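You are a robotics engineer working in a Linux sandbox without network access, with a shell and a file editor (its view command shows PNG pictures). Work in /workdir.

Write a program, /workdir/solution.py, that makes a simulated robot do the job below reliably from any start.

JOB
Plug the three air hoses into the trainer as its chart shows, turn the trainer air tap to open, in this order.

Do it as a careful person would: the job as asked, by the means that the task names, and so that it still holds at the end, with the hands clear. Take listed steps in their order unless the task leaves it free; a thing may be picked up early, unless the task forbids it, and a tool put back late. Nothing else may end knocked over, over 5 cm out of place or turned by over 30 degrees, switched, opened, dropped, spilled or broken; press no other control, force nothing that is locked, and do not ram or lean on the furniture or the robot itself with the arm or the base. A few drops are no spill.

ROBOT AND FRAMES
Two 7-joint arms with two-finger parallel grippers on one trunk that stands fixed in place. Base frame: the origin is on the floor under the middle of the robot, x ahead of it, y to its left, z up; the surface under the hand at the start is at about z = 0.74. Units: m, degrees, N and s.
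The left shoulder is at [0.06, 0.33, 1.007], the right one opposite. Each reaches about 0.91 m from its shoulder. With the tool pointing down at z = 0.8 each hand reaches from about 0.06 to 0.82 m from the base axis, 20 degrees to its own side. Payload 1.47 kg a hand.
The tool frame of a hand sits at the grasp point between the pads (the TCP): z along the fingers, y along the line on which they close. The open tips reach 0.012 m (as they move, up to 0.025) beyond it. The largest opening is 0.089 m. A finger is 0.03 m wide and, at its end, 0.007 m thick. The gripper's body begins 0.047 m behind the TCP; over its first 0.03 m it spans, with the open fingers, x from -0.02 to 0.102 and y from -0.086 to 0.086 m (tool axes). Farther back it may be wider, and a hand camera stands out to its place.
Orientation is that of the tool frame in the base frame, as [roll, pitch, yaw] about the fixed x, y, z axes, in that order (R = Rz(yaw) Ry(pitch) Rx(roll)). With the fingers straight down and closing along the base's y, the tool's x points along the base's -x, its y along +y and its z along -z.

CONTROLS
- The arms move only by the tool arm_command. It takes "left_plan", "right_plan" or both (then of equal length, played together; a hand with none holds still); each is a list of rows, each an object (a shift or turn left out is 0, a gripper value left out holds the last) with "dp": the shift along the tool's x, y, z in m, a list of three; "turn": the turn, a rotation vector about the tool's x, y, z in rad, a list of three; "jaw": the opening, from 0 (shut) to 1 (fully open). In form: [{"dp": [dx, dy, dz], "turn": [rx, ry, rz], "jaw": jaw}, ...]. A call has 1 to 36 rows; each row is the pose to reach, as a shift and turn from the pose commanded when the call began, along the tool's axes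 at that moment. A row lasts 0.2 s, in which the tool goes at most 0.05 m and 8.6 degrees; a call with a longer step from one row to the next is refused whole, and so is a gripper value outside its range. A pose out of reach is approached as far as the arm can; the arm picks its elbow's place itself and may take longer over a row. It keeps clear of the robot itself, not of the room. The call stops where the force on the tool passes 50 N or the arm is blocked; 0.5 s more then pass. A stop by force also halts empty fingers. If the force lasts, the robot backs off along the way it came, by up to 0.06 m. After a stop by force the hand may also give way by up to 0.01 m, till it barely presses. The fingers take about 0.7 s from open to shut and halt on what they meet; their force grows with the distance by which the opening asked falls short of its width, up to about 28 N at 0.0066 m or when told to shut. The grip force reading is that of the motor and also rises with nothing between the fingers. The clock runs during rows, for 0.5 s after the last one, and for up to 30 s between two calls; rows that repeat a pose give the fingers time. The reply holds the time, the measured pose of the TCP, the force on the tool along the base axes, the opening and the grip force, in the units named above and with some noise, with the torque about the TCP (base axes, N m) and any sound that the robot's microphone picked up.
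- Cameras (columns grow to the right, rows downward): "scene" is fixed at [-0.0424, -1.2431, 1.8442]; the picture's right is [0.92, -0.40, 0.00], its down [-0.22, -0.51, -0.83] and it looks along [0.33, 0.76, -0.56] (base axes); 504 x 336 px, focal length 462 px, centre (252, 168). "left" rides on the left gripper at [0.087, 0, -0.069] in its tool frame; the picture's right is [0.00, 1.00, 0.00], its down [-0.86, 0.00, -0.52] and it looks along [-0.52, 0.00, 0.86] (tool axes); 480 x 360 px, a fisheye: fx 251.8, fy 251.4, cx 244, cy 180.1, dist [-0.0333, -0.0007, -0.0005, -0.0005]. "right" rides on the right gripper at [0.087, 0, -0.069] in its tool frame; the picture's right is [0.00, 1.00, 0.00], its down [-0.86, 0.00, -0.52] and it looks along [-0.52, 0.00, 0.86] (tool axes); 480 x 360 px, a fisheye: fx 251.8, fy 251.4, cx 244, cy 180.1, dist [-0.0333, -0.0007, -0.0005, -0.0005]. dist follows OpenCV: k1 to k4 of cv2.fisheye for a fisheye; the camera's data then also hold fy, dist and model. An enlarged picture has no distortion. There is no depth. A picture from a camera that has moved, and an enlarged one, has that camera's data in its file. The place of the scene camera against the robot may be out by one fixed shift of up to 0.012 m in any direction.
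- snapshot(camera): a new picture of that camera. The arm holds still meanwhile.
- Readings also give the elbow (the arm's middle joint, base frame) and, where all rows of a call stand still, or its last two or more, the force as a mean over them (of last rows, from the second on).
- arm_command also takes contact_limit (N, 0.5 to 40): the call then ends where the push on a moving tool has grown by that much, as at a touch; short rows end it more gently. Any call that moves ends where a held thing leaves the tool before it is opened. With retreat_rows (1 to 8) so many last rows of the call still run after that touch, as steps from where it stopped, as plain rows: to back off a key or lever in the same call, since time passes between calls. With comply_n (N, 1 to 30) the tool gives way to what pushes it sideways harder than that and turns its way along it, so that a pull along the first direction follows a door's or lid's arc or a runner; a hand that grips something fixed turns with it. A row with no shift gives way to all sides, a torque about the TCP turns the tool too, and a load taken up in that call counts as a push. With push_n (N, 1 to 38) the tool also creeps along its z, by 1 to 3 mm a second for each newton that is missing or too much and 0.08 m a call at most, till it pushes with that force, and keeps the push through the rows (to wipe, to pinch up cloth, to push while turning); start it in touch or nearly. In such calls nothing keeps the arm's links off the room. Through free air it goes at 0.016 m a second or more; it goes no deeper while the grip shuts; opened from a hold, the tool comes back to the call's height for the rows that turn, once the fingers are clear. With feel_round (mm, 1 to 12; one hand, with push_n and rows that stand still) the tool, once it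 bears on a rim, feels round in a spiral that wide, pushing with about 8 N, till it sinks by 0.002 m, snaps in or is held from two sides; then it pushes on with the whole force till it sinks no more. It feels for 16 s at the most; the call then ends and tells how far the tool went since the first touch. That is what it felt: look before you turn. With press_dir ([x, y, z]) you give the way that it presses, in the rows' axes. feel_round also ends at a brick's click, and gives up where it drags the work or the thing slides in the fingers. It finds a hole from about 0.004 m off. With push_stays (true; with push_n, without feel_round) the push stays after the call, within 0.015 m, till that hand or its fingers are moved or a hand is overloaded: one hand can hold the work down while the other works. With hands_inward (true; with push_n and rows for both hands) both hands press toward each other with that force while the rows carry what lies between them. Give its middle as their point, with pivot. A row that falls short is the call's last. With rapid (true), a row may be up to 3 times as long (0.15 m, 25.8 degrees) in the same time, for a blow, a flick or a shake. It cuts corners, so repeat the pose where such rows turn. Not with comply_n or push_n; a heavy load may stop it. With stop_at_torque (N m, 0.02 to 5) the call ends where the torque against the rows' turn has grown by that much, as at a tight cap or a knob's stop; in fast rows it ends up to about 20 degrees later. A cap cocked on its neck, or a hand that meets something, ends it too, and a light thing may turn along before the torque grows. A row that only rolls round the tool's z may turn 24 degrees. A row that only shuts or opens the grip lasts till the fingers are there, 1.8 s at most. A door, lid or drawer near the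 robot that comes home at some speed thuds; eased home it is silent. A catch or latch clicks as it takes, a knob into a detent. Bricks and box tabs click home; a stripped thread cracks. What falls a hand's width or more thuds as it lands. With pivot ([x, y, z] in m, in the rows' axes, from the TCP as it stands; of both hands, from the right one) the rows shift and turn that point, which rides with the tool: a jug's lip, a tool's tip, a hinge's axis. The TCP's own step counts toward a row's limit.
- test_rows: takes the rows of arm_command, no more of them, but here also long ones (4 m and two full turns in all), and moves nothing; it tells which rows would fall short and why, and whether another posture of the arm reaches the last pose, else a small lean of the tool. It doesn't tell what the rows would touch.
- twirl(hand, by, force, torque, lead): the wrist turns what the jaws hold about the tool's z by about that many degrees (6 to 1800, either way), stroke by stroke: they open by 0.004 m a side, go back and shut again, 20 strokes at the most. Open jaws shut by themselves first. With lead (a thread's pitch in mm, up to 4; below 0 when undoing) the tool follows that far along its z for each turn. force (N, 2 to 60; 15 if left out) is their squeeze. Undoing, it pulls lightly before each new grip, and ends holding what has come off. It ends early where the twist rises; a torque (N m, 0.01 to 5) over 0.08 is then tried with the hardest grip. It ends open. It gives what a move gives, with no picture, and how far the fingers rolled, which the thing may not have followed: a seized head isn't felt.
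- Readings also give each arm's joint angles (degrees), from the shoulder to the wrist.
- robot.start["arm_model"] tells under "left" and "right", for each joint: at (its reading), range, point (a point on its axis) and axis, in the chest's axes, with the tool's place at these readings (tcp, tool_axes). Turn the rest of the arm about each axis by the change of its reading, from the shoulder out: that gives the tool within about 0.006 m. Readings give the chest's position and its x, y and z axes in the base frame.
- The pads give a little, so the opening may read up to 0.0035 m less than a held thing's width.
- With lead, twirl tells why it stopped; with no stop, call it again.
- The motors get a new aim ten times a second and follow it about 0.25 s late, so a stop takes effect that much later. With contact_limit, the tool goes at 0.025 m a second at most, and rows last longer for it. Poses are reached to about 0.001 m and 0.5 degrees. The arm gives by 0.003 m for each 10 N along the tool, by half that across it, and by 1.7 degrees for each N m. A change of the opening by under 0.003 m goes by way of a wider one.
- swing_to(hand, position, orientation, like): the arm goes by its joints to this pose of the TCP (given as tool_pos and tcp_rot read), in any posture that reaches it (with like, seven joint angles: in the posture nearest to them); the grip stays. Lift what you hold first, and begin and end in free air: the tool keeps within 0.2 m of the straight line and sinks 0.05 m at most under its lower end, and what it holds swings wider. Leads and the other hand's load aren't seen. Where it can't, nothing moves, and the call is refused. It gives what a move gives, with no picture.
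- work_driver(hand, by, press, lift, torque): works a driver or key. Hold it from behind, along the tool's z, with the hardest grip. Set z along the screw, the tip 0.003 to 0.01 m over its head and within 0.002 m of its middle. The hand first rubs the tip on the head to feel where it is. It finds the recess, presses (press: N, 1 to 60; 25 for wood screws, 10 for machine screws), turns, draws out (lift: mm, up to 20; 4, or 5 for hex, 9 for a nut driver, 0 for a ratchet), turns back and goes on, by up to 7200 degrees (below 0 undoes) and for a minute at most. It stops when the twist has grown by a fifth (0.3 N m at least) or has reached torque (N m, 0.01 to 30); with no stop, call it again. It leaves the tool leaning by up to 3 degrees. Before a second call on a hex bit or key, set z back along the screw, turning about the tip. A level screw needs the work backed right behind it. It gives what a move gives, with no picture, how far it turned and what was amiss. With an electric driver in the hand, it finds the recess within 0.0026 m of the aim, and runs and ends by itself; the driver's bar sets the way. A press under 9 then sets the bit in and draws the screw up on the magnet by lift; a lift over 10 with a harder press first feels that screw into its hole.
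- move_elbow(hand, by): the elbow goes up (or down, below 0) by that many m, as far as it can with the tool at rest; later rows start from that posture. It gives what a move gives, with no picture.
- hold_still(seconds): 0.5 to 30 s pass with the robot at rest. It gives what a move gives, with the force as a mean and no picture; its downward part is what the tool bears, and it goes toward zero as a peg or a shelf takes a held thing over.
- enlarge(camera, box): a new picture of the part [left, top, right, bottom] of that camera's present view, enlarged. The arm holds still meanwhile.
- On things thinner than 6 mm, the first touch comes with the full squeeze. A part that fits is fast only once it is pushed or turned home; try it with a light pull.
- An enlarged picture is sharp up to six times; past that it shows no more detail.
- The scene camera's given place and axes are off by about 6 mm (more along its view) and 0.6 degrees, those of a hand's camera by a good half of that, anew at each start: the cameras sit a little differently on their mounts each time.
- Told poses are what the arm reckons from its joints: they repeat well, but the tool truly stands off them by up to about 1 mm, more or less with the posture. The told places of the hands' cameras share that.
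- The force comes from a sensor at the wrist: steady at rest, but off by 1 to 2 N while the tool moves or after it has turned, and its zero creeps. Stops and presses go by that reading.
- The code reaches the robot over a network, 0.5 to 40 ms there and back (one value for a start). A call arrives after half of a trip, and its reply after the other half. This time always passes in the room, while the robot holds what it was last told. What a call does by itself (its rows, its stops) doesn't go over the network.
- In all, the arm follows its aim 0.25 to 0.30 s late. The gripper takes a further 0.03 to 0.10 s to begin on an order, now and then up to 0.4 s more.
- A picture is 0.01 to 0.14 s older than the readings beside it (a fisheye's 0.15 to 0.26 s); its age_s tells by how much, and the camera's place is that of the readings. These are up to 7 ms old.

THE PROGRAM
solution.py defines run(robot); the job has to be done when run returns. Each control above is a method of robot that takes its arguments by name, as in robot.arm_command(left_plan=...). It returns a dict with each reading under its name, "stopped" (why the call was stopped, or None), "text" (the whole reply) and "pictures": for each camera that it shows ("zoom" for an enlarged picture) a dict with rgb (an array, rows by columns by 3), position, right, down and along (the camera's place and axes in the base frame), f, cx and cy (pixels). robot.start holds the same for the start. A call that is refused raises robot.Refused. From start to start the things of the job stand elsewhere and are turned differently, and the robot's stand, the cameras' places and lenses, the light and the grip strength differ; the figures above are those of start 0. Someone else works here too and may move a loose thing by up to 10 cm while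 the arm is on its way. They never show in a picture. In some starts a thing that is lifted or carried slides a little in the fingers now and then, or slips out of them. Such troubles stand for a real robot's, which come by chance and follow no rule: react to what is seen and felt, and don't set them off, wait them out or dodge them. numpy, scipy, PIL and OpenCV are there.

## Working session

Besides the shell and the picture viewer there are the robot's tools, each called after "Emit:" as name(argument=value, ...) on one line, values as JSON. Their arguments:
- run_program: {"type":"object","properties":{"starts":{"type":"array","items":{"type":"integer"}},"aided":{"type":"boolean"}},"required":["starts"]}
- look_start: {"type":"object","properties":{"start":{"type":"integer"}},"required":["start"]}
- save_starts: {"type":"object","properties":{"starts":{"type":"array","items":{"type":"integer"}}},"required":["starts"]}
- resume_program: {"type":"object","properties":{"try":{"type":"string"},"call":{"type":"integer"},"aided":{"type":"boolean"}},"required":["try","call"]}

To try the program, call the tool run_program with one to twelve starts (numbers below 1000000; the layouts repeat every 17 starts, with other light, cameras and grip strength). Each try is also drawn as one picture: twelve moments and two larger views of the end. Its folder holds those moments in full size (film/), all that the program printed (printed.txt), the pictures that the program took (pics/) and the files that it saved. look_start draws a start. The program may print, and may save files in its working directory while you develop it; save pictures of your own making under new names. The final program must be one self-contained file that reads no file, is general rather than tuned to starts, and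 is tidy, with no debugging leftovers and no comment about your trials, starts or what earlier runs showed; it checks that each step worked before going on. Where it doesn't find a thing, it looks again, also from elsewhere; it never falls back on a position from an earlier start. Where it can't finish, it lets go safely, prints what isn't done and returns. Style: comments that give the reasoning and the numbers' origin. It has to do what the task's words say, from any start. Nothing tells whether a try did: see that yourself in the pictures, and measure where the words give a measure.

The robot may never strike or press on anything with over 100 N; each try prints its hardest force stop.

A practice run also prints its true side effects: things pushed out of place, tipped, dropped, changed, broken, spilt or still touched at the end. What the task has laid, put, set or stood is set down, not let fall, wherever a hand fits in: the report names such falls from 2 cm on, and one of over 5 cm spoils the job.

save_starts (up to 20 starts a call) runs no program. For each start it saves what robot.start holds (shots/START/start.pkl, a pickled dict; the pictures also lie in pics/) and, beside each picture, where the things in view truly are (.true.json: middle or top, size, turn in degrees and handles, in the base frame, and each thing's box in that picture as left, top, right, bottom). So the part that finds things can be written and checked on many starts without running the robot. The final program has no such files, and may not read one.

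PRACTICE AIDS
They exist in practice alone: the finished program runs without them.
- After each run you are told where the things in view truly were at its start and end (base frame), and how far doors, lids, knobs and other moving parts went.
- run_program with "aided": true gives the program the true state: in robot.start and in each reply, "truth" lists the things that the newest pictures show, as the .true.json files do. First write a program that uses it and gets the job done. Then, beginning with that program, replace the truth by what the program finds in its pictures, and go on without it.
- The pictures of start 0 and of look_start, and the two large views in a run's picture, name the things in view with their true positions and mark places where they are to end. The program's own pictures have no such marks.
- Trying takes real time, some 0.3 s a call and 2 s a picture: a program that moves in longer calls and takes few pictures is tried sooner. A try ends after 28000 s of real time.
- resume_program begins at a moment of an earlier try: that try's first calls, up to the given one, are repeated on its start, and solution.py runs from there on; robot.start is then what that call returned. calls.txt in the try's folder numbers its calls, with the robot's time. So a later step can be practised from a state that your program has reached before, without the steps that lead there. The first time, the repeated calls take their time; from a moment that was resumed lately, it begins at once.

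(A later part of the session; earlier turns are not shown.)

Emit:
resume_program(try="011_start114", call=376)

```text
start 114: the program ran to its end; ended at 1848 s after 918 calls; force stops 0; side effects: none; picture: runs/019_start114/film.png
truly, at the start (base frame, m): blue air hose middle [0.565, 0.174, 0.743]; blue hose plug middle [0.57, 0.413, 0.747], turned -1.0 degrees; blue hose plug middle [0.559, -0.065, 0.747], turned -1.0 degrees; red air hose middle [0.515, 0.055, 0.743]; red hose plug middle [0.539, 0.293, 0.747], turned -6.0 degrees; red hose plug middle [0.488, -0.182, 0.747], turned -6.0 degrees; yellow air hose middle [0.46, -0.077, 0.743]; yellow hose plug middle [0.434, 0.161, 0.747], turned 6.0 degrees; yellow hose plug middle [0.483, -0.315, 0.747], turned 6.0 degrees; trainer air tap middle [0.626, 0.225, 0.828], turned to -0.0 degrees (shut 0.0, open 90.0)
truly, at the end (base frame, m): blue air hose middle [0.453, 0.116, 0.757]; blue hose plug middle [0.574, 0.188, 0.782], turned -90.0 degrees; blue hose plug middle [0.567, 0.02, 0.781], turned 90.0 degrees; red air hose middle [0.455, -0.027, 0.758]; red hose plug middle [0.573, 0.075, 0.781], turned -91.0 degrees; red hose plug middle [0.574, -0.135, 0.782], turned 90.0 degrees; yellow air hose middle [0.388, -0.203, 0.693]; yellow hose plug middle [0.34, -0.187, 0.494], turned 68.0 degrees; yellow hose plug middle [0.57, -0.235, 0.781], turned 90.0 degrees; trainer air tap middle [0.626, 0.225, 0.828], turned to -0.0 degrees (shut 0.0, open 90.0); blue valve middle [0.433, -0.658, 0.771], turned -90.0 degrees; order parts tray middle [0.318, 0.76, 0.904], turned -90.0 degrees; red valve middle [0.537, -0.658, 0.771], turned -90.0 degrees; blue valve middle [0.433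, -0.708, 0.771], turned -90.0 degrees
truly, parts that move: trainer air tap turns from 0 (shut) to 90 (open) degrees: -0 at the start, -0 to -0 on the way, -0 at the end; gauge needle turns from 0 (shut) to 243 (open) degrees: -0 at the start, -0 to -0 on the way, -0 at the end
Looking again: the yellow hose has snagged.
Looking again: the red hose has snagged.
Looking again: the red hose has snagged.
Looking again: the red hose has snagged.
Looking again: the red hose has snagged.
Looking again: the red hose has snagged.
Looking again: the red hose has snagged.
Looking again: the red hose has snagged.
Looking again: the red hose has snagged.
Looking again: the red hose has snagged.
Looking again: the red hose has snagged.
Looking again: the red hose has snagged.
Looking again: the red hose has snagged.
Looking again: the red hose has snagged.
Looking again: the red hose has snagged.
Looking again: the red hose has snagged.
Looking again: the red hose has snagged.
Looking again: the red hose has snagged.
Looking again: the red hose has snagged.
Looking again: the red hose has snagged.
Looking again: the red hose has snagged.
Looking again: the red hose has snagged.
Looking again: the red hose has snagged.
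Looking again: the red hose has snagged.
Not done: the red hose isn't fast in port 4.
Not done: the red hose isn't fast in port A.
Not done: the yellow hose isn't fast in port 2.
Not done: the yellow hose isn't fast in port B.
Not done: the blue hose isn't fast in port OUT.
Not done: the blue hose isn't fast in port 1.
Not done: the air tap isn't open.
```

```bash
cd /workdir && head -16 runs/019_start114/notes.txt | cut -c1-200; sed -n '1,40p' runs/019_start114/moves.txt | grep -E "^(2[89]|3[0-2]) " | cut -c1-200; grep -h -A1 "push_n" runs/014_start*/notes.txt | grep "limit': 5" | grep -o "in row [0-9]*" | sort | uniq -c
```

```text
20 561.2 survey [1, 4, 5, 0, 2] {'red': [], 'yellow': [], 'blue': []} 2.7
25 570.1   fit 1 yellow {} [583.0, -235.1, 782.4, -0.5, 0.1, 3.5] 0.92 
29 581.1   drive {'push_n': 20} [('right', [2.0, 0.1, -1.0, 0.1, -1.2, -0.1], [-20.0, -0.6, 8.8])] None None []
31 585.6   drive {'contact_limit': 6} [('right', [36.4, -0.2, 0.2, 0.2, -0.4, 0.0], [-6.4, -0.5, 2.6])] stopped in row 3 (right hand): the force on the tool changed by as muc None []
31 585.6 PRINT Looking again: the yellow hose has snagged.
33 587.8   SPOT [-58.0, -254.9, 7.4, 0.3, -0.0, 0.0]
35 590.0   drive {'contact_limit': 6} [('right', [51.5, -0.5, 0.2, -0.1, -0.5, 0.0], [-7.3, -0.2, 2.3])] stopped in row 3 (right hand): the force on the tool changed by as muc None []
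37 591.9   drive {'contact_limit': 4} [('right', [0.8, -0.1, 34.1, 0.1, 0.2, 0.1], [-2.4, 0.8, -0.1])] stopped in row 2 (right hand): the force on the tool changed by as muc None []
58 615.0 survey [1, 4, 5, 0, 2] {'red': [], 'yellow': [], 'blue': []} 3.0
63 624.8   fit 1 red {} [584.5, 75.3, 782.5, -0.2, 0.4, 4.6] 0.94 
67 636.2   drive {'push_n': 20} [('left', [0.3, 0.1, -0.3, -0.0, -1.2, 0.4], [-20.2, 5.6, 9.4])] None None []
69 640.8   drive {'contact_limit': 6} [('left', [37.8, 0.3, 0.7, -0.2, -0.2, 0.1], [-2.9, 1.3, -0.2])] stopped in row 3 (left hand): the force on the tool changed by as much None []
69 640.8 PRINT Looking again: the red hose has snagged.
71 643.0   SPOT [-58.0, 79.9, 7.4, -0.4, -0.0, 0.0]
73 645.1   drive {'contact_limit': 6} [('left', [56.0, -24.4, -0.0, -0.1, -0.1, -0.0], [0.4, -0.7, 0.2])] stopped in row 3 (left hand): the force on the tool changed by as much None []
75 647.1   drive {'contact_limit': 4} [('left', [-0.0, 0.0, 34.5, 0.0, 0.1, -0.0], [-0.6, 0.4, -0.1])] stopped in row 3 (left hand): the force on the tool changed by as much None []
28 578.1 arm_c right 4 {} [0.5609, -0.2353, 0.8029] [179.9, -0.2, -179.7] F [-0.5, 0.2, 0.1] T [0.05, 0.03, 0.02] w 0.0155 28.0 q [18.5, 21.3, -8.1, 118.8, 4.7, 40.4, -173.0] ["right joints allow a tu
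29 581.1 arm_c right 12 {'press_dir': [-1.0, 0.0, 0.0], 'push_n': 20} [0.5634, -0.2351, 0.8019] [-180.0, -1.4, -179.6] F [-20.0, -0.6, 8.8] T [0.04, 0.29, -0.07] w 0.0152 27.9 q [18.0, 22.5, -7.8, 116
30 584.6 arm_c right 11 {'contact_limit': 5} [0.5629, -0.2353, 0.8016] [179.9, -0.4, -179.6] F [3.0, 1.8, -0.2] T [0.03, 0.15, 0.03] w 0.0152 28.1 q [18.1, 21.8, -7.7, 118.1, 4.7, 40.8, -173.1] ["righ
31 585.6 arm_c right 11 {'contact_limit': 6} [0.5602, -0.2351, 0.8028] [180.0, -0.4, -179.7] F [-6.4, -0.5, 2.6] T [-0.01, 0.06, -0.03] w 0.0149 27.5 q [18.1, 21.3, -7.7, 118.6, 4.4, 40.7, -172.7] ["r
     41 in row 4
     29 in row 5
      2 in row 6
```

```bash
cd /workdir && cat mk.sh && wc -l src/*.py && cat src/p1.py
```

```text
#!/bin/bash
cd /workdir
if [ "$1" = final ]; then cat src/p[0-9].py > solution.py; else cat src/p[0-9].py src/dbg.py src/dbg2.py "$@" > solution.py; fi
python3 -c "import solution" && wc -l solution.py
   33 src/dbg.py
   34 src/dbg2.py
  578 src/p1.py
  130 src/p2.py
  511 src/p3.py
   33 src/x1.py
    6 src/x2.py
   21 src/x3.py
    1 src/x4.py
    7 src/x5.py
 1354 total
"""Plug the three air hoses into the trainer as its chart shows, then open the air tap.

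The trainer is found by its six blue port rings, which also calibrate both hand cameras,
and the chart is read for the two ports of each colour. Each hose is taken by both plugs
at once, so that it falls into a loop and no loose end is shoved about. A plug is measured
on the table and again in the fingers, pushed in till it latches and tried with a light
pull. The tap is turned only once all six plugs are seen in their ports.

Units are metres, degrees and newtons. Every frame here has x ahead, y left and z up:
  hand     origin between the fingertips, fingers along -z, camera behind (at -x)
  plug     origin on the front face of its coloured body, metal stem along +x
  trainer  origin on the table under the valve's middle port, x into the front face
  camera   x along the view, y to the picture's right, z to its bottom
"""
import collections
import contextlib
import functools
import itertools

import cv2
import numpy as np
from scipy import ndimage
from scipy.optimize import least_squares
from scipy.spatial import cKDTree
from scipy.spatial.transform import Rotation

# ---- The robot, from its description -------------------------------------------------
TABLE_Z = 0.74                      # first guess only; the port rings give the real height
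PARK_JOINTS = [8, -37, -13, 136, -8, 81, -156]     # either arm: elbow up and a little outward
MAX_OPENING = 0.089
TIP_BEYOND_TCP = 0.025              # holds for openings of up to about 0.04
TOOL_AXES = np.diag([-1.0, 1.0, -1.0])      # the tool's axes in the hand frame
FINGER_HALF_WIDTH = 0.016
FINGER_THICKNESS = 0.007

# ---- The trainer, measured in calibrated pictures (trainer frame) ---------------------
PORT_NAMES = ("OUT", "4", "1", "2", "A", "B")       # left to right, as on the chart
PORTS = np.array([[0.0, y, 0.042] for y in (0.168, 0.055, 0.0, -0.055, -0.155, -0.255)])
RING_RADII = (0.006, 0.0095)
TAP_TOP = np.array([0.040, 0.205, 0.100])           # middle of the red bar's top face
TAP_SIZE = np.array([0.040, 0.010, 0.012])
TRAINER_BOXES = np.array([                          # lowest and highest corner
    [[-0.003, -0.297, 0.0], [0.090, 0.272, 0.014]],     # base plate
    [[0.000, 0.135, 0.0], [0.064, 0.255, 0.076]],       # supply
    [[-0.006, 0.198, 0.02], [0.000, 0.242, 0.066]],     # its gauge
    [[0.020, 0.185, 0.0], [0.060, 0.225, 0.101]],       # its tap
    [[0.000, -0.085, 0.0], [0.064, 0.085, 0.076]],      # valve
    [[0.028, -0.065, 0.0], [0.056, 0.065, 0.096]],      # its button and silencers
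    [[0.000, -0.280, 0.0], [0.064, -0.130, 0.076]],     # cylinder block
    [[0.024, -0.300, 0.0], [0.058, -0.130, 0.110]],     # cylinder and rod
])
TABLE_FRONT = -0.225                                # the edge of the table on which it is fixed

# ---- The hoses, measured in the same way (plug frame) --------------------------------
COLOURS = ("red", "yellow", "blue")
HOSE_LENGTH = 0.43                  # between the two ferrules
HOSE_RADIUS = 0.002
PLUG_HALF = 0.0074                  # the body is an octagon, 14.8 mm across its flats
BODY_LENGTH = 0.027
STEM_LENGTH = 0.014
FERRULE_END = -0.0362

# ---- How the work is done (heights are above the table) ------------------------------
CLEAR_HEIGHT = 0.13                 # fingertips this high pass over the whole trainer
CARRY_HEIGHT = 0.054                # a plug's axis this high just passes over a plugged hose
CARRY_DISTANCE = 0.08               # a hand this far from the face passes the seated plugs
GRIP_BEHIND = 0.022                 # fingers this far behind the body's front miss the face by 6 mm
OVER_HOSE = 0.0052                  # fingertips this high close over a loose hose without pinching it
SNAG_FORCE = 6                      # a slack hose pulls with 2 N at most, and a latch yields at 10 N


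# ======================================================================================
# Geometry
# ======================================================================================
class Pose:
    """A place and three turns: yaw about z, tilt (nose up), lean (top to the right)."""

    def __init__(self, pos, yaw=0.0, tilt=0.0, lean=0.0):
        self.pos = np.array(pos, float)
        self.yaw, self.tilt, self.lean = yaw, tilt, lean
        self.values = np.r_[self.pos, yaw, tilt, lean]
        self.rot = Rotation.from_euler("ZYX", [yaw, -tilt, lean], degrees=True).as_matrix()

    @staticmethod
    def of(values):
        return Pose(values[:3], *values[3:])

    @staticmethod
    def from_matrix(pos, rot, near_yaw=0.0):
        yaw, pitch, lean = Rotation.from_matrix(rot).as_euler("ZYX", degrees=True)
        return Pose(pos, wrapped(yaw, near_yaw), -pitch, lean)

    def out(self, points):
        """Points of this frame, given in the outer one."""
        return np.asarray(points) @ self.rot.T + self.pos

    def into(self, points):
        """Points of the outer frame, given in this one."""
        return (np.asarray(points) - self.pos) @ self.rot

    def __matmul__(self, other):
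        return Pose.from_matrix(self.out(other.pos), self.rot @ other.rot, self.yaw + other.yaw)

    def inverse(self):
        return Pose.from_matrix(-self.pos @ self.rot, self.rot.T, -self.yaw)

    def ahead(self, distance):
        return self @ Pose([distance, 0, 0])

    def shifted(self, by):
        return Pose(self.pos + by, self.yaw, self.tilt, self.lean)

    def at_height(self, z):
        return Pose([*self.pos[:2], z], self.yaw, self.tilt, self.lean)


def wrapped(angle, near=0.0):
    """The same direction, within half a turn of another angle."""
    return (angle - near + 180.0) % 360.0 - 180.0 + near


def distance(a, b):
    return np.linalg.norm(np.subtract(a, b), axis=-1)


def grid(xs, ys, z):
    x, y = np.meshgrid(xs, ys, indexing="ij")
    return np.stack([x, y, np.full_like(x, z, dtype=float)], axis=-1)


def line_through(points):
    """The middle of a longish patch, turned along it one way or the other."""
    along = np.linalg.eigh(np.cov(points.T))[1][:, -1]
    return Pose(points.mean(axis=0), np.degrees(np.arctan2(along[1], along[0])))


def box_corners(low, high):
    return np.array(list(itertools.product(*zip(low, high))))


def lathe(profile, sides):
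    """Corners of a faceted solid round the x axis, from (x, radius) pairs; a flat is on top."""
    angles = (np.arange(sides) + 0.5) * 2 * np.pi / sides
    return np.array([[x, r * np.cos(a), r * np.sin(a)] for x, r in profile for a in angles])


PLUG_BODY = lathe([(0, 0.008), (0.0022 - BODY_LENGTH, 0.008), (-BODY_LENGTH, 0.0065)], 8)
PLUG_FERRULE = lathe([(-BODY_LENGTH, 0.0041), (FERRULE_END, 0.0031)], 16)
PLUG_STEM = lathe([(0, 0.003), (STEM_LENGTH, 0.003)], 16)
HOSE_ROOT = lathe([(FERRULE_END, HOSE_RADIUS)], 16)
PLUG_FOOTPRINT = np.array([[x, y, 0] for x in np.arange(FERRULE_END, STEM_LENGTH, 0.002)
                           for y in ((-0.006, 0, 0.006) if -BODY_LENGTH < x < 0 else (0,))])


# ======================================================================================
# Seeing
# ======================================================================================
class View:
    """A hand camera's picture. Its place is reckoned from the hand's reading and the
    calibrated mount, so what it shows is in the very frame in which that hand moves."""

    def __init__(self, picture, hand):
        self.lens = picture
        self.hand = hand
        self.hand_pose = hand.pose
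        self.rgb = cv2.GaussianBlur((picture["rgb"] * hand.balance).astype(np.float32), (0, 0), 0.7)

    @property
    def camera(self):
        return self.hand_pose @ self.hand.mount

    def project(self, points, mount=None):
        camera = self.camera if mount is None else self.hand_pose @ mount
        return lens_pixels(self.lens, camera.into(points))

    def scale(self, point):
        """Pixels per metre at a point."""
        return self.lens["f"] / self.camera.into(point)[0]

    def on_plane(self, pixel, point, normal):
        """Where the ray of a pixel of an enlarged picture meets a plane."""
        camera, lens = self.camera, self.lens
        ray = camera.rot @ [lens["f"], pixel[0] - lens["cx"], pixel[1] - lens["cy"]]
        return camera.pos + ray * np.dot(point - camera.pos, normal) / np.dot(ray, normal)

    def channels(self, colour):
        """The channel that this colour leaves bright and the one that it leaves dark."""
        r, g, b = cv2.split(self.rgb)
        return {"red": (r, np.maximum(g, b)), "yellow": (np.minimum(r, g), b), "blue": (b, r)}[colour]

    def chroma(self, colour):
        """Linear in the pixel values, so blur doesn't shift its edges."""
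        return np.subtract(*self.channels(colour))

    def purity(self, colour):
        """About 0.75 on a hose of this colour, in light or shade, and under 0.25 on the table."""
        high, low = self.channels(colour)
        return (high - low) / (high + 12.0)     # the 12 keeps grain in the dark from counting


def lens_pixels(lens, points):
    """Pixels of points given in the camera frame."""
    depth, across = points[..., :1], points[..., 1:]
    if lens.get("model") == "fisheye":
        radius = np.linalg.norm(across, axis=-1, keepdims=True) + 1e-9
        angle = np.arctan2(radius, depth)
        flat = across / radius * angle * np.polyval([*lens["dist"][::-1], 1.0], angle ** 2)
    else:
        flat = across / np.maximum(depth, 1e-3)
    return flat * [lens["f"], lens.get("fy", lens["f"])] + [lens["cx"], lens["cy"]]


def sample(image, pixels, mode="constant"):
    return ndimage.map_coordinates(image, [pixels[..., 1], pixels[..., 0]], order=1, mode=mode)


def silhouette(view, pose, corners, spacing=0.001):
    """Outline of a convex solid: points in its own frame, outward normals in the picture."""
    pixels = view.project(pose.out(corners))
    order = cv2.convexHull(pixels.astype(np.float32), returnPoints=False).ravel()
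    points, normals = [], []
    for a, b in zip(order, np.roll(order, -1)):
        side = pixels[b] - pixels[a]
        length = np.linalg.norm(side)
        count = round(length / (spacing * view.scale(pose.pos)))
        for k in range(count):
            points.append(corners[a] + (corners[b] - corners[a]) * (k + 0.5) / count)
            normals.append([side[1] / length, -side[0] / length])
    return np.reshape(points, (-1, 3)), np.reshape(normals, (-1, 2))


def covered(view, pose, corners, points, margin):
    """Which points appear inside a convex solid's outline, by at least a margin."""
    hull = cv2.convexHull(view.project(pose.out(corners)).astype(np.float32))
    inside = [cv2.pointPolygonTest(hull, tuple(p), True) for p in view.project(pose.out(points))]
    return np.array(inside) > margin * view.scale(pose.pos)


def edge_offsets(image, pixels, normals, reach):
    """How far along each normal the image falls most steeply, and a weight for that edge."""
    steps = np.arange(-reach - 1, reach + 1.01, 0.25)
    profiles = sample(image, pixels[:, None] + normals[:, None] * steps[:, None], "nearest")
    fall = -ndimage.gaussian_filter1d(profiles, 4, axis=1, order=1, mode="nearest")
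    strength = fall.max(axis=1)
    return steps[fall.argmax(axis=1)], np.clip(strength / (np.median(strength) + 1e-9), 0, 1)


def rough_shift(image, pixels, normals, reach, band):
    """The shift of an outline that leaves the image high just inside it and low just outside."""
    steps = np.arange(-reach, reach + 1e-6, band / 2)
    shifts = grid(steps, steps, 0).reshape(-1, 1, 3)[..., :2]
    soft = cv2.GaussianBlur(image, (0, 0), band / 2)
    contrast = (sample(soft, pixels + shifts - band * normals, "nearest")
                - sample(soft, pixels + shifts + band * normals, "nearest"))
    # The root makes many weak edges count for more than a few strong ones.
    return shifts[np.cbrt(contrast).mean(axis=1).argmax(), 0]


def match_outline(image, pixels, normals, reach, band):
    """The shift in pixels that lays an outline on the image's edges, or None if none does."""
    shift = rough_shift(image, pixels, normals, reach, band)
    offsets, weights = edge_offsets(image, pixels + shift, normals, 1.5 * band)
    # The third unknown lets the outline swell, as blur and a wrong distance make it do.
    terms = np.c_[normals, np.ones(len(normals))]
    found = least_squares(lambda x: weights * (terms @ x - offsets), np.zeros(3), loss="cauchy").x
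    agree = np.abs(terms @ found - offsets) < max(1.0, 0.3 * band)
    return shift + found[:2] if agree.mean() > 0.6 else None


def blueness(view):
    """Sets the port rings off from the grey blocks and from the duller navy valve alike."""
    return view.rgb[..., 2] - view.rgb[..., :2].mean(axis=-1)


def ring_contrast(view, places):
    """How well a port ring that faces the robot shows at each place."""
    image = blueness(view)
    middle = sample(image, view.project(places))
    contrasts = []
    for spoke in lathe([(0, np.mean(RING_RADII))], 12):
        beyond = sample(image, view.project(places + 1.7 * spoke), "nearest")
        contrasts.append(sample(image, view.project(places + spoke)) - np.maximum(beyond, middle))
    # A ring stands out nearly all the way round, which no hose or plug does.
    return np.sort(contrasts, axis=0)[2].clip(0)


def find_trainer(views):
    """The trainer's pose to a centimetre, from its row of rings, or None."""
    cell = 0.002
    places = grid(np.arange(0.3, 0.85, cell), np.arange(-0.6, 0.6, cell), TABLE_Z + PORTS[0, 2])
    rings = np.max([ring_contrast(view, places) for view in views], axis=0)
    rings = ndimage.gaussian_filter(np.sqrt(ndimage.maximum_filter(rings, 5)), 1.0)
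    best_total, best = 0.0, None
    for yaw in np.arange(-25, 25.1, 0.5):
        cells = Pose([0, 0, 0], yaw).out(PORTS)[:, :2] / cell
        votes = np.array([ndimage.shift(rings, -c, order=0) for c in cells])
        i, j = np.unravel_index(votes.sum(axis=0).argmax(), rings.shape)
        if votes[:, i, j].sum() > best_total:
            best_total = votes[:, i, j].sum()
            # Four rings of the unevenly spaced row fix which is which.
            enough = np.sum(votes[:, i, j] > max(1.8, 0.4 * votes[:, i, j].max())) >= 4
            best = Pose([*places[i, j, :2], TABLE_Z], yaw) if enough else None
    return best


def find_ring(view, port, reach):
    """The pixel of the middle of a port's ring, or None."""
    middle, scale = view.project(port.pos), view.scale(port.pos)
    border = 1.3 * RING_RADII[1] * scale
    if scale < 0 or np.any(middle < border) or np.any(middle > np.array(view.rgb.shape[1::-1]) - border):
        return None
    (inner, inward), (outer, outward) = (
        silhouette(view, port, lathe([(0, radius)], 24)) for radius in RING_RADII)
    shift = match_outline(blueness(view), view.project(port.out(np.r_[inner, outer])),
                          np.r_[-inward, outward], reach * scale, 0.0012 * scale)
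    return None if shift is None else middle + shift


def read_chart(view, trainer):
    """For each colour the two ports that the chart joins with it, or None.

    The chart draws the ports side by side in the trainer's order, and a coloured line
    drops from each. A level cut just under them meets all six lines, two of a colour.
    """
    cell = 0.001
    # The board stands 0.17 m behind the face; its lean and exact place don't matter.
    places = grid(np.arange(0.12, 0.36, 2 * cell), np.arange(0.3, -0.3, -cell), 0.17)[..., ::-1]
    pixels = view.project(trainer.out(places))
    masks = {colour: sample(view.purity(colour), pixels) > 0.35 for colour in COLOURS}
    votes = collections.Counter()
    for row in range(len(places)):
        lines = sorted((run.start, run.stop - run.start, colour) for colour in COLOURS
                       for run, in ndimage.find_objects(ndimage.label(masks[colour][row])[0])
                       if (run.stop - run.start) * cell > 0.002)
        order = tuple(colour for _, width, colour in lines if width * cell < 0.02)
        if len(order) == len(lines) and all(order.count(colour) == 2 for colour in COLOURS):
            votes[order] += 1
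    for order, count in votes.items():
        if count >= max(5, 0.8 * votes.total()):
            return {colour: [i for i in range(6) if order[i] == colour] for colour in COLOURS}
    return None


def find_tap(view, trainer):
    """The middle of the tap's red bar and its direction, from straight above, or None."""
    places = trainer.out(TAP_TOP + grid(*[np.arange(-0.035, 0.035, 0.0005)] * 2, 0))
    labels, count = ndimage.label(sample(view.purity("red"), view.project(places)) > 0.35)
    if count == 0:
        return None
    points = places[labels == 1 + np.bincount(labels.ravel())[1:].argmax()]
    return line_through(points) if len(points) * 0.0005 ** 2 > 0.5 * TAP_SIZE[0] * TAP_SIZE[1] else None


def plug_outline(view, pose, held):
    """Where a plug's colour ends: at its body's border and where a metal end hides it."""
    points, normals = silhouette(view, pose, PLUG_BODY)
    if held:    # the pads hide the flanks
        ends = (points[:, 0] > -1e-6) | (points[:, 0] < 1e-6 - BODY_LENGTH)
        points, normals = points[ends], normals[ends]
    seen_from = pose.into(view.camera.pos)[0]
    if -BODY_LENGTH < seen_from < 0:
        return points, normals
    metal = PLUG_STEM if seen_from > 0 else PLUG_FERRULE
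    cut, cut_normals = silhouette(view, pose, metal)
    shown = ~covered(view, pose, metal, points, -0.0005)
    cutting = covered(view, pose, PLUG_BODY, cut, 0.0005)
    points, normals = np.r_[points[shown], cut[cutting]], np.r_[normals[shown], -cut_normals[cutting]]
    if seen_from < 2 * FERRULE_END:     # from behind, the hose's first millimetre tells the tilt
        root, root_normals = silhouette(view, pose, HOSE_ROOT, 0.0004)
        upper = root[:, 2] > 0.7 * HOSE_RADIUS
        points, normals = np.r_[points, root[upper]], np.r_[normals, root_normals[upper]]
    return points, normals


def fit_plug(views, colour, frame, guess, spread, held=False):
    """Fit a plug's pose, given in a frame, to its outline in enlarged pictures.

    spread tells how far each of the six values may be from the guess. Returns the pose
    and the share of the outline that lies on an edge.
    """
    images = [(view.purity(colour), view.chroma(colour)) for view in views]
    spread = np.array(spread)

    def posed(change):
        return Pose.of(guess.values + change * spread)

    def misses(change, edges):
        pose = frame @ posed(change)
        return np.concatenate([
            np.sum((view.project(pose.out(points)) - targets) * normals, axis=1) / scale
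            for view, scale, points, normals, targets in edges])

    change = np.zeros(6)
    for search, reach in ((0.009, 0.003), (0, 0.002), (0, 0.001), (0, 0.0006)):
        pose = frame @ posed(change)
        edges, weights = [], []
        for view, (purity, chroma) in zip(views, images):
            scale = view.scale(pose.pos)
            points, normals = plug_outline(view, pose, held)
            pixels = view.project(pose.out(points))
            if search:
                whole, outward = plug_outline(view, pose, False)
                pixels += rough_shift(purity, view.project(pose.out(whole)), outward,
                                      search * scale, 0.001 * scale)
            offsets, weight = edge_offsets(chroma, pixels, normals, reach * scale)
            targets = pixels + normals * offsets[:, None]
            edges.append((view, scale, points, normals, targets))
            # An edge counts only if it has the plug's colour on its inner side.
            weights.extend(weight * (sample(purity, targets - 0.0008 * scale * normals) > 0.3))
        weights = np.array(weights)
        noise = 0.15 * reach
        change = least_squares(lambda c: np.r_[softened(weights * misses(c, edges) / noise), c], change).x
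    return posed(change), np.mean((np.abs(misses(change, edges)) < 0.0004) & (weights > 0.2))


def softened(misses):
    """Residuals whose squares grow only slowly beyond 1, so that stray edges hardly count."""
    return np.sign(misses) * np.sqrt(np.log1p(misses ** 2))


def find_bodies(purity, cell):
    """Plug bodies in a top-down map of one colour: (score, middle in cells, yaw) of each."""
    mask = ndimage.binary_closing(purity > 0.38, iterations=2)
    # Only a plug is 9 mm thick; a hose is half of that.
    size = round(0.009 / cell) | 1
    disc = cv2.getStructuringElement(cv2.MORPH_ELLIPSE, (size, size))
    labels, count = ndimage.label(ndimage.binary_opening(mask, disc))
    soft = ndimage.gaussian_filter(purity.clip(0, 0.5), 0.001 / cell)
    body = grid([-0.012, 0.012], [-0.005, 0, 0.005], 0)
    flanks = grid([-0.01, 0, 0.01], [-0.011, 0.011], 0)
    hose = grid(np.arange(-0.042, -0.026, 0.002), [0.0], 0)     # leaves straight, at the back
    yaws = np.arange(-180, 180, 2.0)
    found = []
    for label in range(1, count + 1):
        cells = np.argwhere(labels == label)
        if not 150e-6 < len(cells) * cell ** 2 < 1100e-6:       # 415 mm2 from straight above
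            continue
        middle = cells.mean(axis=0)
        scores = []
        for yaw in yaws:
            turn = Pose([*middle, 0], yaw)
            on_body, on_flanks, on_hose = (
                sample(soft, turn.out(part / cell)[..., 1::-1]).mean() for part in (body, flanks, hose))
            scores.append(on_body - on_flanks + on_hose)
        found.append((max(scores), middle, yaws[np.argmax(scores)]))
    return found


def map_view(view, trainer, filled_ports):
    """What a picture shows of each hose: its colour, its loose plugs as (score, pose), its points."""
    cell = 0.001
    # The table top, and a little beyond its edge, as if seen from straight above.
    places = grid(np.arange(TABLE_FRONT - 0.08, 0.07, cell), np.arange(-0.56, 0.56, cell), PLUG_HALF)
    # The trainer has parts in all three colours, and plugs in their ports aren't loose.
    free = np.ones(view.rgb.shape[:2], np.float32)
    for low, high in [*TRAINER_BOXES[1:], *seated_boxes(filled_ports)]:
        outline = view.project(trainer.out(box_corners(low - 0.002, high + 0.002)))
        cv2.fillConvexPoly(free, cv2.convexHull(outline.clip(-9999, 9999).astype(np.int32)), 0.0)
    pixels = view.project(trainer.out(places))
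    purities = [sample(view.purity(colour) * free, pixels) for colour in COLOURS]
    for colour, purity in zip(COLOURS, purities):
        # A plug goes on under another hose that lies across it.
        hidden = ndimage.binary_dilation(np.max(purities, axis=0) > np.maximum(purity, 0.38), iterations=2)
        whole = np.where(hidden, ndimage.grey_closing(purity, 11), purity)
        plugs = [(score, (trainer @ Pose(places[0, 0] + [*middle * cell, 0], yaw)).ahead(BODY_LENGTH / 2))
                 for score, middle, yaw in find_bodies(whole, cell)]
        # From afar a thin hose is paled by blur, so it is told by how it stands out.
        hose = (ndimage.white_tophat(purity, 25) > 0.13) & (purity > 0.2)
        yield colour, plugs, trainer.out(places[hose])


def map_table(views, trainer, filled_ports):
    """For each colour its loose plugs, clearest first, and all points of that colour."""
    found, parts, plugs = (collections.defaultdict(list) for _ in range(3))
    for view in views:
        for colour, seen, points in map_view(view, trainer, filled_ports):
            found[colour] += seen
            parts[colour].append(points)
    for colour in COLOURS:
        for _, plug in sorted(found[colour], key=lambda item: -item[0]):
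            if all(distance(plug.pos, other.pos) > 0.04 for other in plugs[colour]):
                plugs[colour].append(plug)
    return plugs, {colour: np.concatenate(parts[colour]) for colour in COLOURS}


# ======================================================================================
# Choosing a grip
# ======================================================================================
Grip = collections.namedtuple("Grip", "cost pose width opening kind")


def gripper_hull(opening):
    """Points on the fingers, their knuckles, the gripper's body and the camera (hand frame)."""
    finger = np.array([(0, 0), (FINGER_THICKNESS, 0), (0.009, 0.018), (0.015, 0.018),
                       (0.017, 0.045), (0.029, 0.055), (0.038, 0.060)]) + [opening / 2, 0]
    outline = np.r_[finger, [(0.062, 0.068), (0.072, 0.074), (0.072, 0.085), (0.05, 0.1), (0.05, 0.15)]]
    edge = np.linspace(outline[:-1], outline[1:], 4, endpoint=False).reshape(-1, 2)
    sides = [[x * FINGER_HALF_WIDTH, side * y, z] for x in (-1, 0, 1) for side in (-1, 1) for y, z in edge]
    return np.r_[sides, box_corners([-0.11, -0.025, 0.075], [-0.07, 0.025, 0.13])]


def clearance(points, boxes):
    """How far the points keep from the boxes; below zero if one is inside."""
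    return np.maximum(boxes[:, :1] - points, points - boxes[:, 1:]).max(axis=2).min()


def room(places, points, enough):
    """How far each place is from the nearest of the points, up to what is enough."""
    return cKDTree(points).query(places, distance_upper_bound=enough)[0].clip(0, enough)


def seated_boxes(ports):
    corners = np.array([[FERRULE_END, -PLUG_HALF, -PLUG_HALF], [0, PLUG_HALF, PLUG_HALF]])
    return PORTS[ports][:, None] + corners


def loop_points(ports):
    """Where a hose will hang once it is plugged: half an ellipse, give or take 15 mm."""
    left, right = PORTS[ports, 1]
    across = (left - right) / 2
    out = 2 * HOSE_LENGTH / np.pi - across      # its length is about pi times the mean radius
    return np.array([[FERRULE_END - (out + play) * np.sin(a), right + across + (across + play) * np.cos(a), 0]
                     for a in np.linspace(0, np.pi, 100) for play in (-0.015, 0, 0.015)])


def fit_to_insert(held, least_depth=0.001):
    """Whether a plug, given in the hand frame, sits in the fingers well enough to be pushed home.

    The depth is how far the fingertips reach below its axis; its side flats are 6 mm high.
    """
    slope = np.tan(np.radians(held.tilt))
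    depth = held.pos[2] - slope * BODY_LENGTH / 2
    # The blocks reach 34 mm above the ports, and the fingers lean toward them by the plug's tilt.
    gap = held.pos[0] - FINGER_HALF_WIDTH - max(0.0, 0.034 * slope)
    return depth > least_depth and gap > 0.0005 and held.pos[0] < GRIP_BEHIND + 0.009 and abs(held.tilt) < 15


def plan_grip(plug, trainer, boxes, lying, raised, failed=(), relaid=0):
    """The least awkward way to take a plug from the table, or None if the hand fits nowhere.

    lying and raised are points of other hoses: those flat on the table and those that may
    be at any height. Close to the trainer the hand must lean away from it, and under
    another hose it must take the plug by one end and lay it elsewhere. Kinds of grip that
    have failed count for less, and so does laying the plug elsewhere yet again.
    """
    level = Pose([*plug.pos[:2], trainer.pos[2]], plug.yaw)
    lying, raised = (near[np.abs(near[:, :2]).max(axis=1) < 0.08] for near in map(level.into, (lying, raised)))
    # A hose that shows on the plug's middle line lies on top of it, so the fingers can't pass over it.
    on_top = lying[(lying[:, 0] > FERRULE_END - 0.002) & (lying[:, 0] < 0) & (np.abs(lying[:, 1]) < 0.002)]
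    if len(on_top) > 6:
        raised = np.r_[raised, lying[distance(lying, on_top.mean(axis=0)) < 0.04]]
    height = max(PLUG_HALF, plug.ahead(-BODY_LENGTH / 2).pos[2] - trainer.pos[2])
    grips = []
    for shift, lean, gap, low in itertools.product(
            (-0.023, -0.014, -0.006, 0, 0.004, 0.014, 0.024, 0.032, 0.04), range(-25, 26, 5),
            (0.0045, 0.0025), (0.0012, OVER_HOSE)):
        middle = shift - GRIP_BEHIND
        on_body = -BODY_LENGTH - FINGER_HALF_WIDTH < middle < FINGER_HALF_WIDTH
        width = 2 * PLUG_HALF if on_body else 0.007     # stem and ferrule are 6 and 8 mm thick
        reach, turn = width / 2 + gap + FINGER_THICKNESS, np.radians(lean)
        # The lower finger's outer edge stays at the height low; that decides how deep the grip is.
        depth = min(0.005, (height - low - reach * abs(np.sin(turn))) / np.cos(turn))
        if depth < (-0.001 if on_body else 0.002):
            continue
        lying_under, raised_under = (
            p[np.all(np.abs(p[:, :2] - [middle, 0]) < [FINGER_HALF_WIDTH + 0.002, reach + 0.002], axis=1)]
            for p in (lying, raised))
        tip_heights = height - depth / np.cos(turn) + np.r_[lying_under, raised_under][:, 1] * np.tan(turn)
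        # A point stands for a square millimetre of hose under a finger.
        in_the_way = np.sum(tip_heights < OVER_HOSE - 0.0005) + 1.5 * len(raised_under)
        cost = (abs(lean) / 10 + abs(shift) / 0.012 + 200 * (0.005 - depth) + 150 * (0.0045 - gap)
                + (3 + 3 * relaid) * (not fit_to_insert(Pose([-middle, 0, depth]))) + np.sqrt(in_the_way))
        grips.append((cost + 4 * failed.count((shift, lean)), shift, lean, width, gap, depth))
    for cost, shift, lean, width, gap, depth in sorted(grips):
        pose = level @ Pose([shift - GRIP_BEHIND, 0, height], lean=lean) @ Pose([0, 0, -depth])
        if clearance(trainer.into(pose.out(gripper_hull(width + 2 * gap))), boxes) > 0.002:
            return Grip(cost, pose, width, width + 2 * gap, (shift, lean))
    return None
```

```bash
cd /workdir && cat src/p2.py
```

```text
# ======================================================================================
# Moving
# ======================================================================================
class Trouble(Exception):
    """A step didn't work. The job may still be saved by looking again."""


class Hand:
    """One arm with its gripper and its camera."""

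    def __init__(self, robot, name):
        self.robot, self.name = robot, name
        self.side = 1 if name == "left" else -1
        self.pose = Pose([0, 0, 0])
        self.read(robot.start)
        self.lens = lens = robot.start["pictures"][name]
        axes = np.transpose([lens["along"], lens["right"], lens["down"]])
        self.mount = self.pose.inverse() @ Pose.from_matrix(lens["position"], axes)
        # The table fills most of what lies ahead, and its pale beige tells the colour cast.
        self.balance = np.ones(3)
        view = View(lens, self)
        pixels = view.project(grid(np.arange(0.3, 0.6, 0.01), np.arange(-0.3, 0.4, 0.01), TABLE_Z))
        table = np.array([np.median(sample(part, pixels)) for part in cv2.split(view.rgb)]) + 1
        self.balance = table[0] / table * [1.0, 0.95, 0.85]
        self.trainer = None     # where the trainer is by this arm's reckoning
        self.held = None        # the pose of the plug in the fingers, in the hand frame

    def read(self, reply):
        tool = Rotation.from_euler("xyz", reply[f"{self.name}_tcp_rot"], degrees=True).as_matrix()
        tips = reply[f"{self.name}_tool_pos"] + TIP_BEYOND_TCP * tool[:, 2]
        self.pose = Pose.from_matrix(tips, tool @ TOOL_AXES, self.pose.yaw)
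        self.opening = reply[f"{self.name}_width"]
        self.force = np.array(reply[f"{self.name}_wrist_force"])
        self.joints = np.array(reply[f"{self.name}_joint angles"])

    def row(self, goal, opening):
        change = self.pose.inverse() @ goal
        tcp = np.array([0, 0, TIP_BEYOND_TCP])
        row = {"dp": (TOOL_AXES @ (change.out(tcp) - tcp)).tolist(),
               "turn": (TOOL_AXES @ Rotation.from_matrix(change.rot).as_rotvec()).tolist()}
        return row if opening is None else {**row, "jaw": opening / MAX_OPENING}

    def go(self, goal, **options):
        drive({self: goal}, **options)
        self.check_arrival(goal)

    def check_arrival(self, goal):
        miss = np.abs(goal.values - self.pose.values)
        if miss[:3].max() > 0.012 or miss[3:].max() > 6:
            raise Trouble(f"the {self.name} hand didn't get to {goal.pos.round(3)}")

    def set_opening(self, opening):
        drive({self: self.pose}, opening=opening, rest=3)

    def rise(self):
        """Straight up. If a hose has caught round a finger, follow its pull out of the bend first."""
        if self.pose.pos[2] > TABLE_Z + CLEAR_HEIGHT - 0.01:
            return
        for _ in range(4):
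            high = self.pose.at_height(TABLE_Z + CLEAR_HEIGHT)
            if not drive({self: high}, contact_limit=SNAG_FORCE)["stopped"]:
                return
            pull = self.force * [1, 1, 0] / max(np.linalg.norm(self.force), 2.0)
            drive({self: self.pose.shifted(0.05 * pull)}, contact_limit=4)
        raise Trouble(f"something holds the {self.name} hand down")

    def park(self):
        """High up and to its own side, where it leaves the other hand room and light."""
        self.rise()
        place = Pose([0.35, 0.38 * self.side, TABLE_Z + 0.28], 25 * self.side)
        if distance(self.pose.pos, place.pos) > 0.01:
            drive({self: place})
        # The elbow wanders in straight moves, until it is in the way; a swing sets it back.
        if np.abs(self.joints - PARK_JOINTS).max() > 20:
            angles = Rotation.from_matrix(place.rot @ TOOL_AXES).as_euler("xyz", degrees=True)
            with contextlib.suppress(self.robot.Refused):
                self.read(self.robot.swing_to(
                    hand=self.name, position=place.out([0, 0, TIP_BEYOND_TCP]).tolist(),
                    orientation=angles.tolist(), like=PARK_JOINTS))

    def facing(self, point, span, yaw, tilt, lean=0.0):
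        """The hand pose whose camera looks straight at a point from a distance."""
        camera = Pose([0, 0, 0], yaw, tilt, lean) @ self.mount
        return Pose(point - camera.out([span, 0, 0]), yaw, tilt, lean)

    def above(self, point, yaw):
        """The hand pose whose camera is straight above a point, with the fingers out of the way."""
        turn = Pose([0, 0, 0], yaw, -15)
        return Pose(point - turn.out(self.mount.pos), yaw, turn.tilt).at_height(TABLE_Z + CLEAR_HEIGHT)

    def settle(self):
        """A picture is up to 0.26 s older than its readings, so the arm must have come to rest."""
        self.read(self.robot.hold_still(seconds=0.6))

    def look(self, point, radius):
        """An enlarged picture of what lies within a radius of a point."""
        self.settle()
        seen = (self.pose @ self.mount).into(point)
        size = np.array(self.lens["rgb"].shape[1::-1])
        # Half a box of 40 px is the sixfold enlargement beyond which no detail is gained.
        half = int(np.clip(self.lens["f"] * radius / np.linalg.norm(seen), 40, size.min() / 2))
        u, v = np.clip(lens_pixels(self.lens, seen), half, size - half).astype(int).tolist()
        reply = self.robot.enlarge(camera=self.name, box=[u - half, v - half, u + half, v + half])
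        return View(reply["pictures"]["zoom"], self)

    def look_wide(self):
        self.settle()
        return View(self.robot.snapshot(camera=self.name)["pictures"][self.name], self)


def drive(goals, opening=None, step=0.035, turn_step=7.5, rest=1, **options):
    """Move one hand, or both in step, straight to their goals. Returns the last reply."""
    robot = next(iter(goals)).robot
    changes = [goal.values - hand.pose.values for hand, goal in goals.items()]
    # A row may turn by 8.6 degrees, and 20 rows of 7.5 stay short of half a turn.
    count = 1 + int(max(max(np.linalg.norm(c[:3]) / step, np.abs(c[3:]).sum() / turn_step) for c in changes))
    for remaining in range(count, 0, -20):
        plans = {}
        for hand, goal in goals.items():
            path = np.linspace(hand.pose.values, goal.values, remaining + 1)[1:21]
            rows = [hand.row(Pose.of(values), opening) for values in path]
            plans[f"{hand.name}_plan"] = rows + rows[-1:] * rest
        reply = robot.arm_command(**plans, **options)
        for hand in goals:
            hand.read(reply)
        if reply["stopped"]:
            break
    return reply
```

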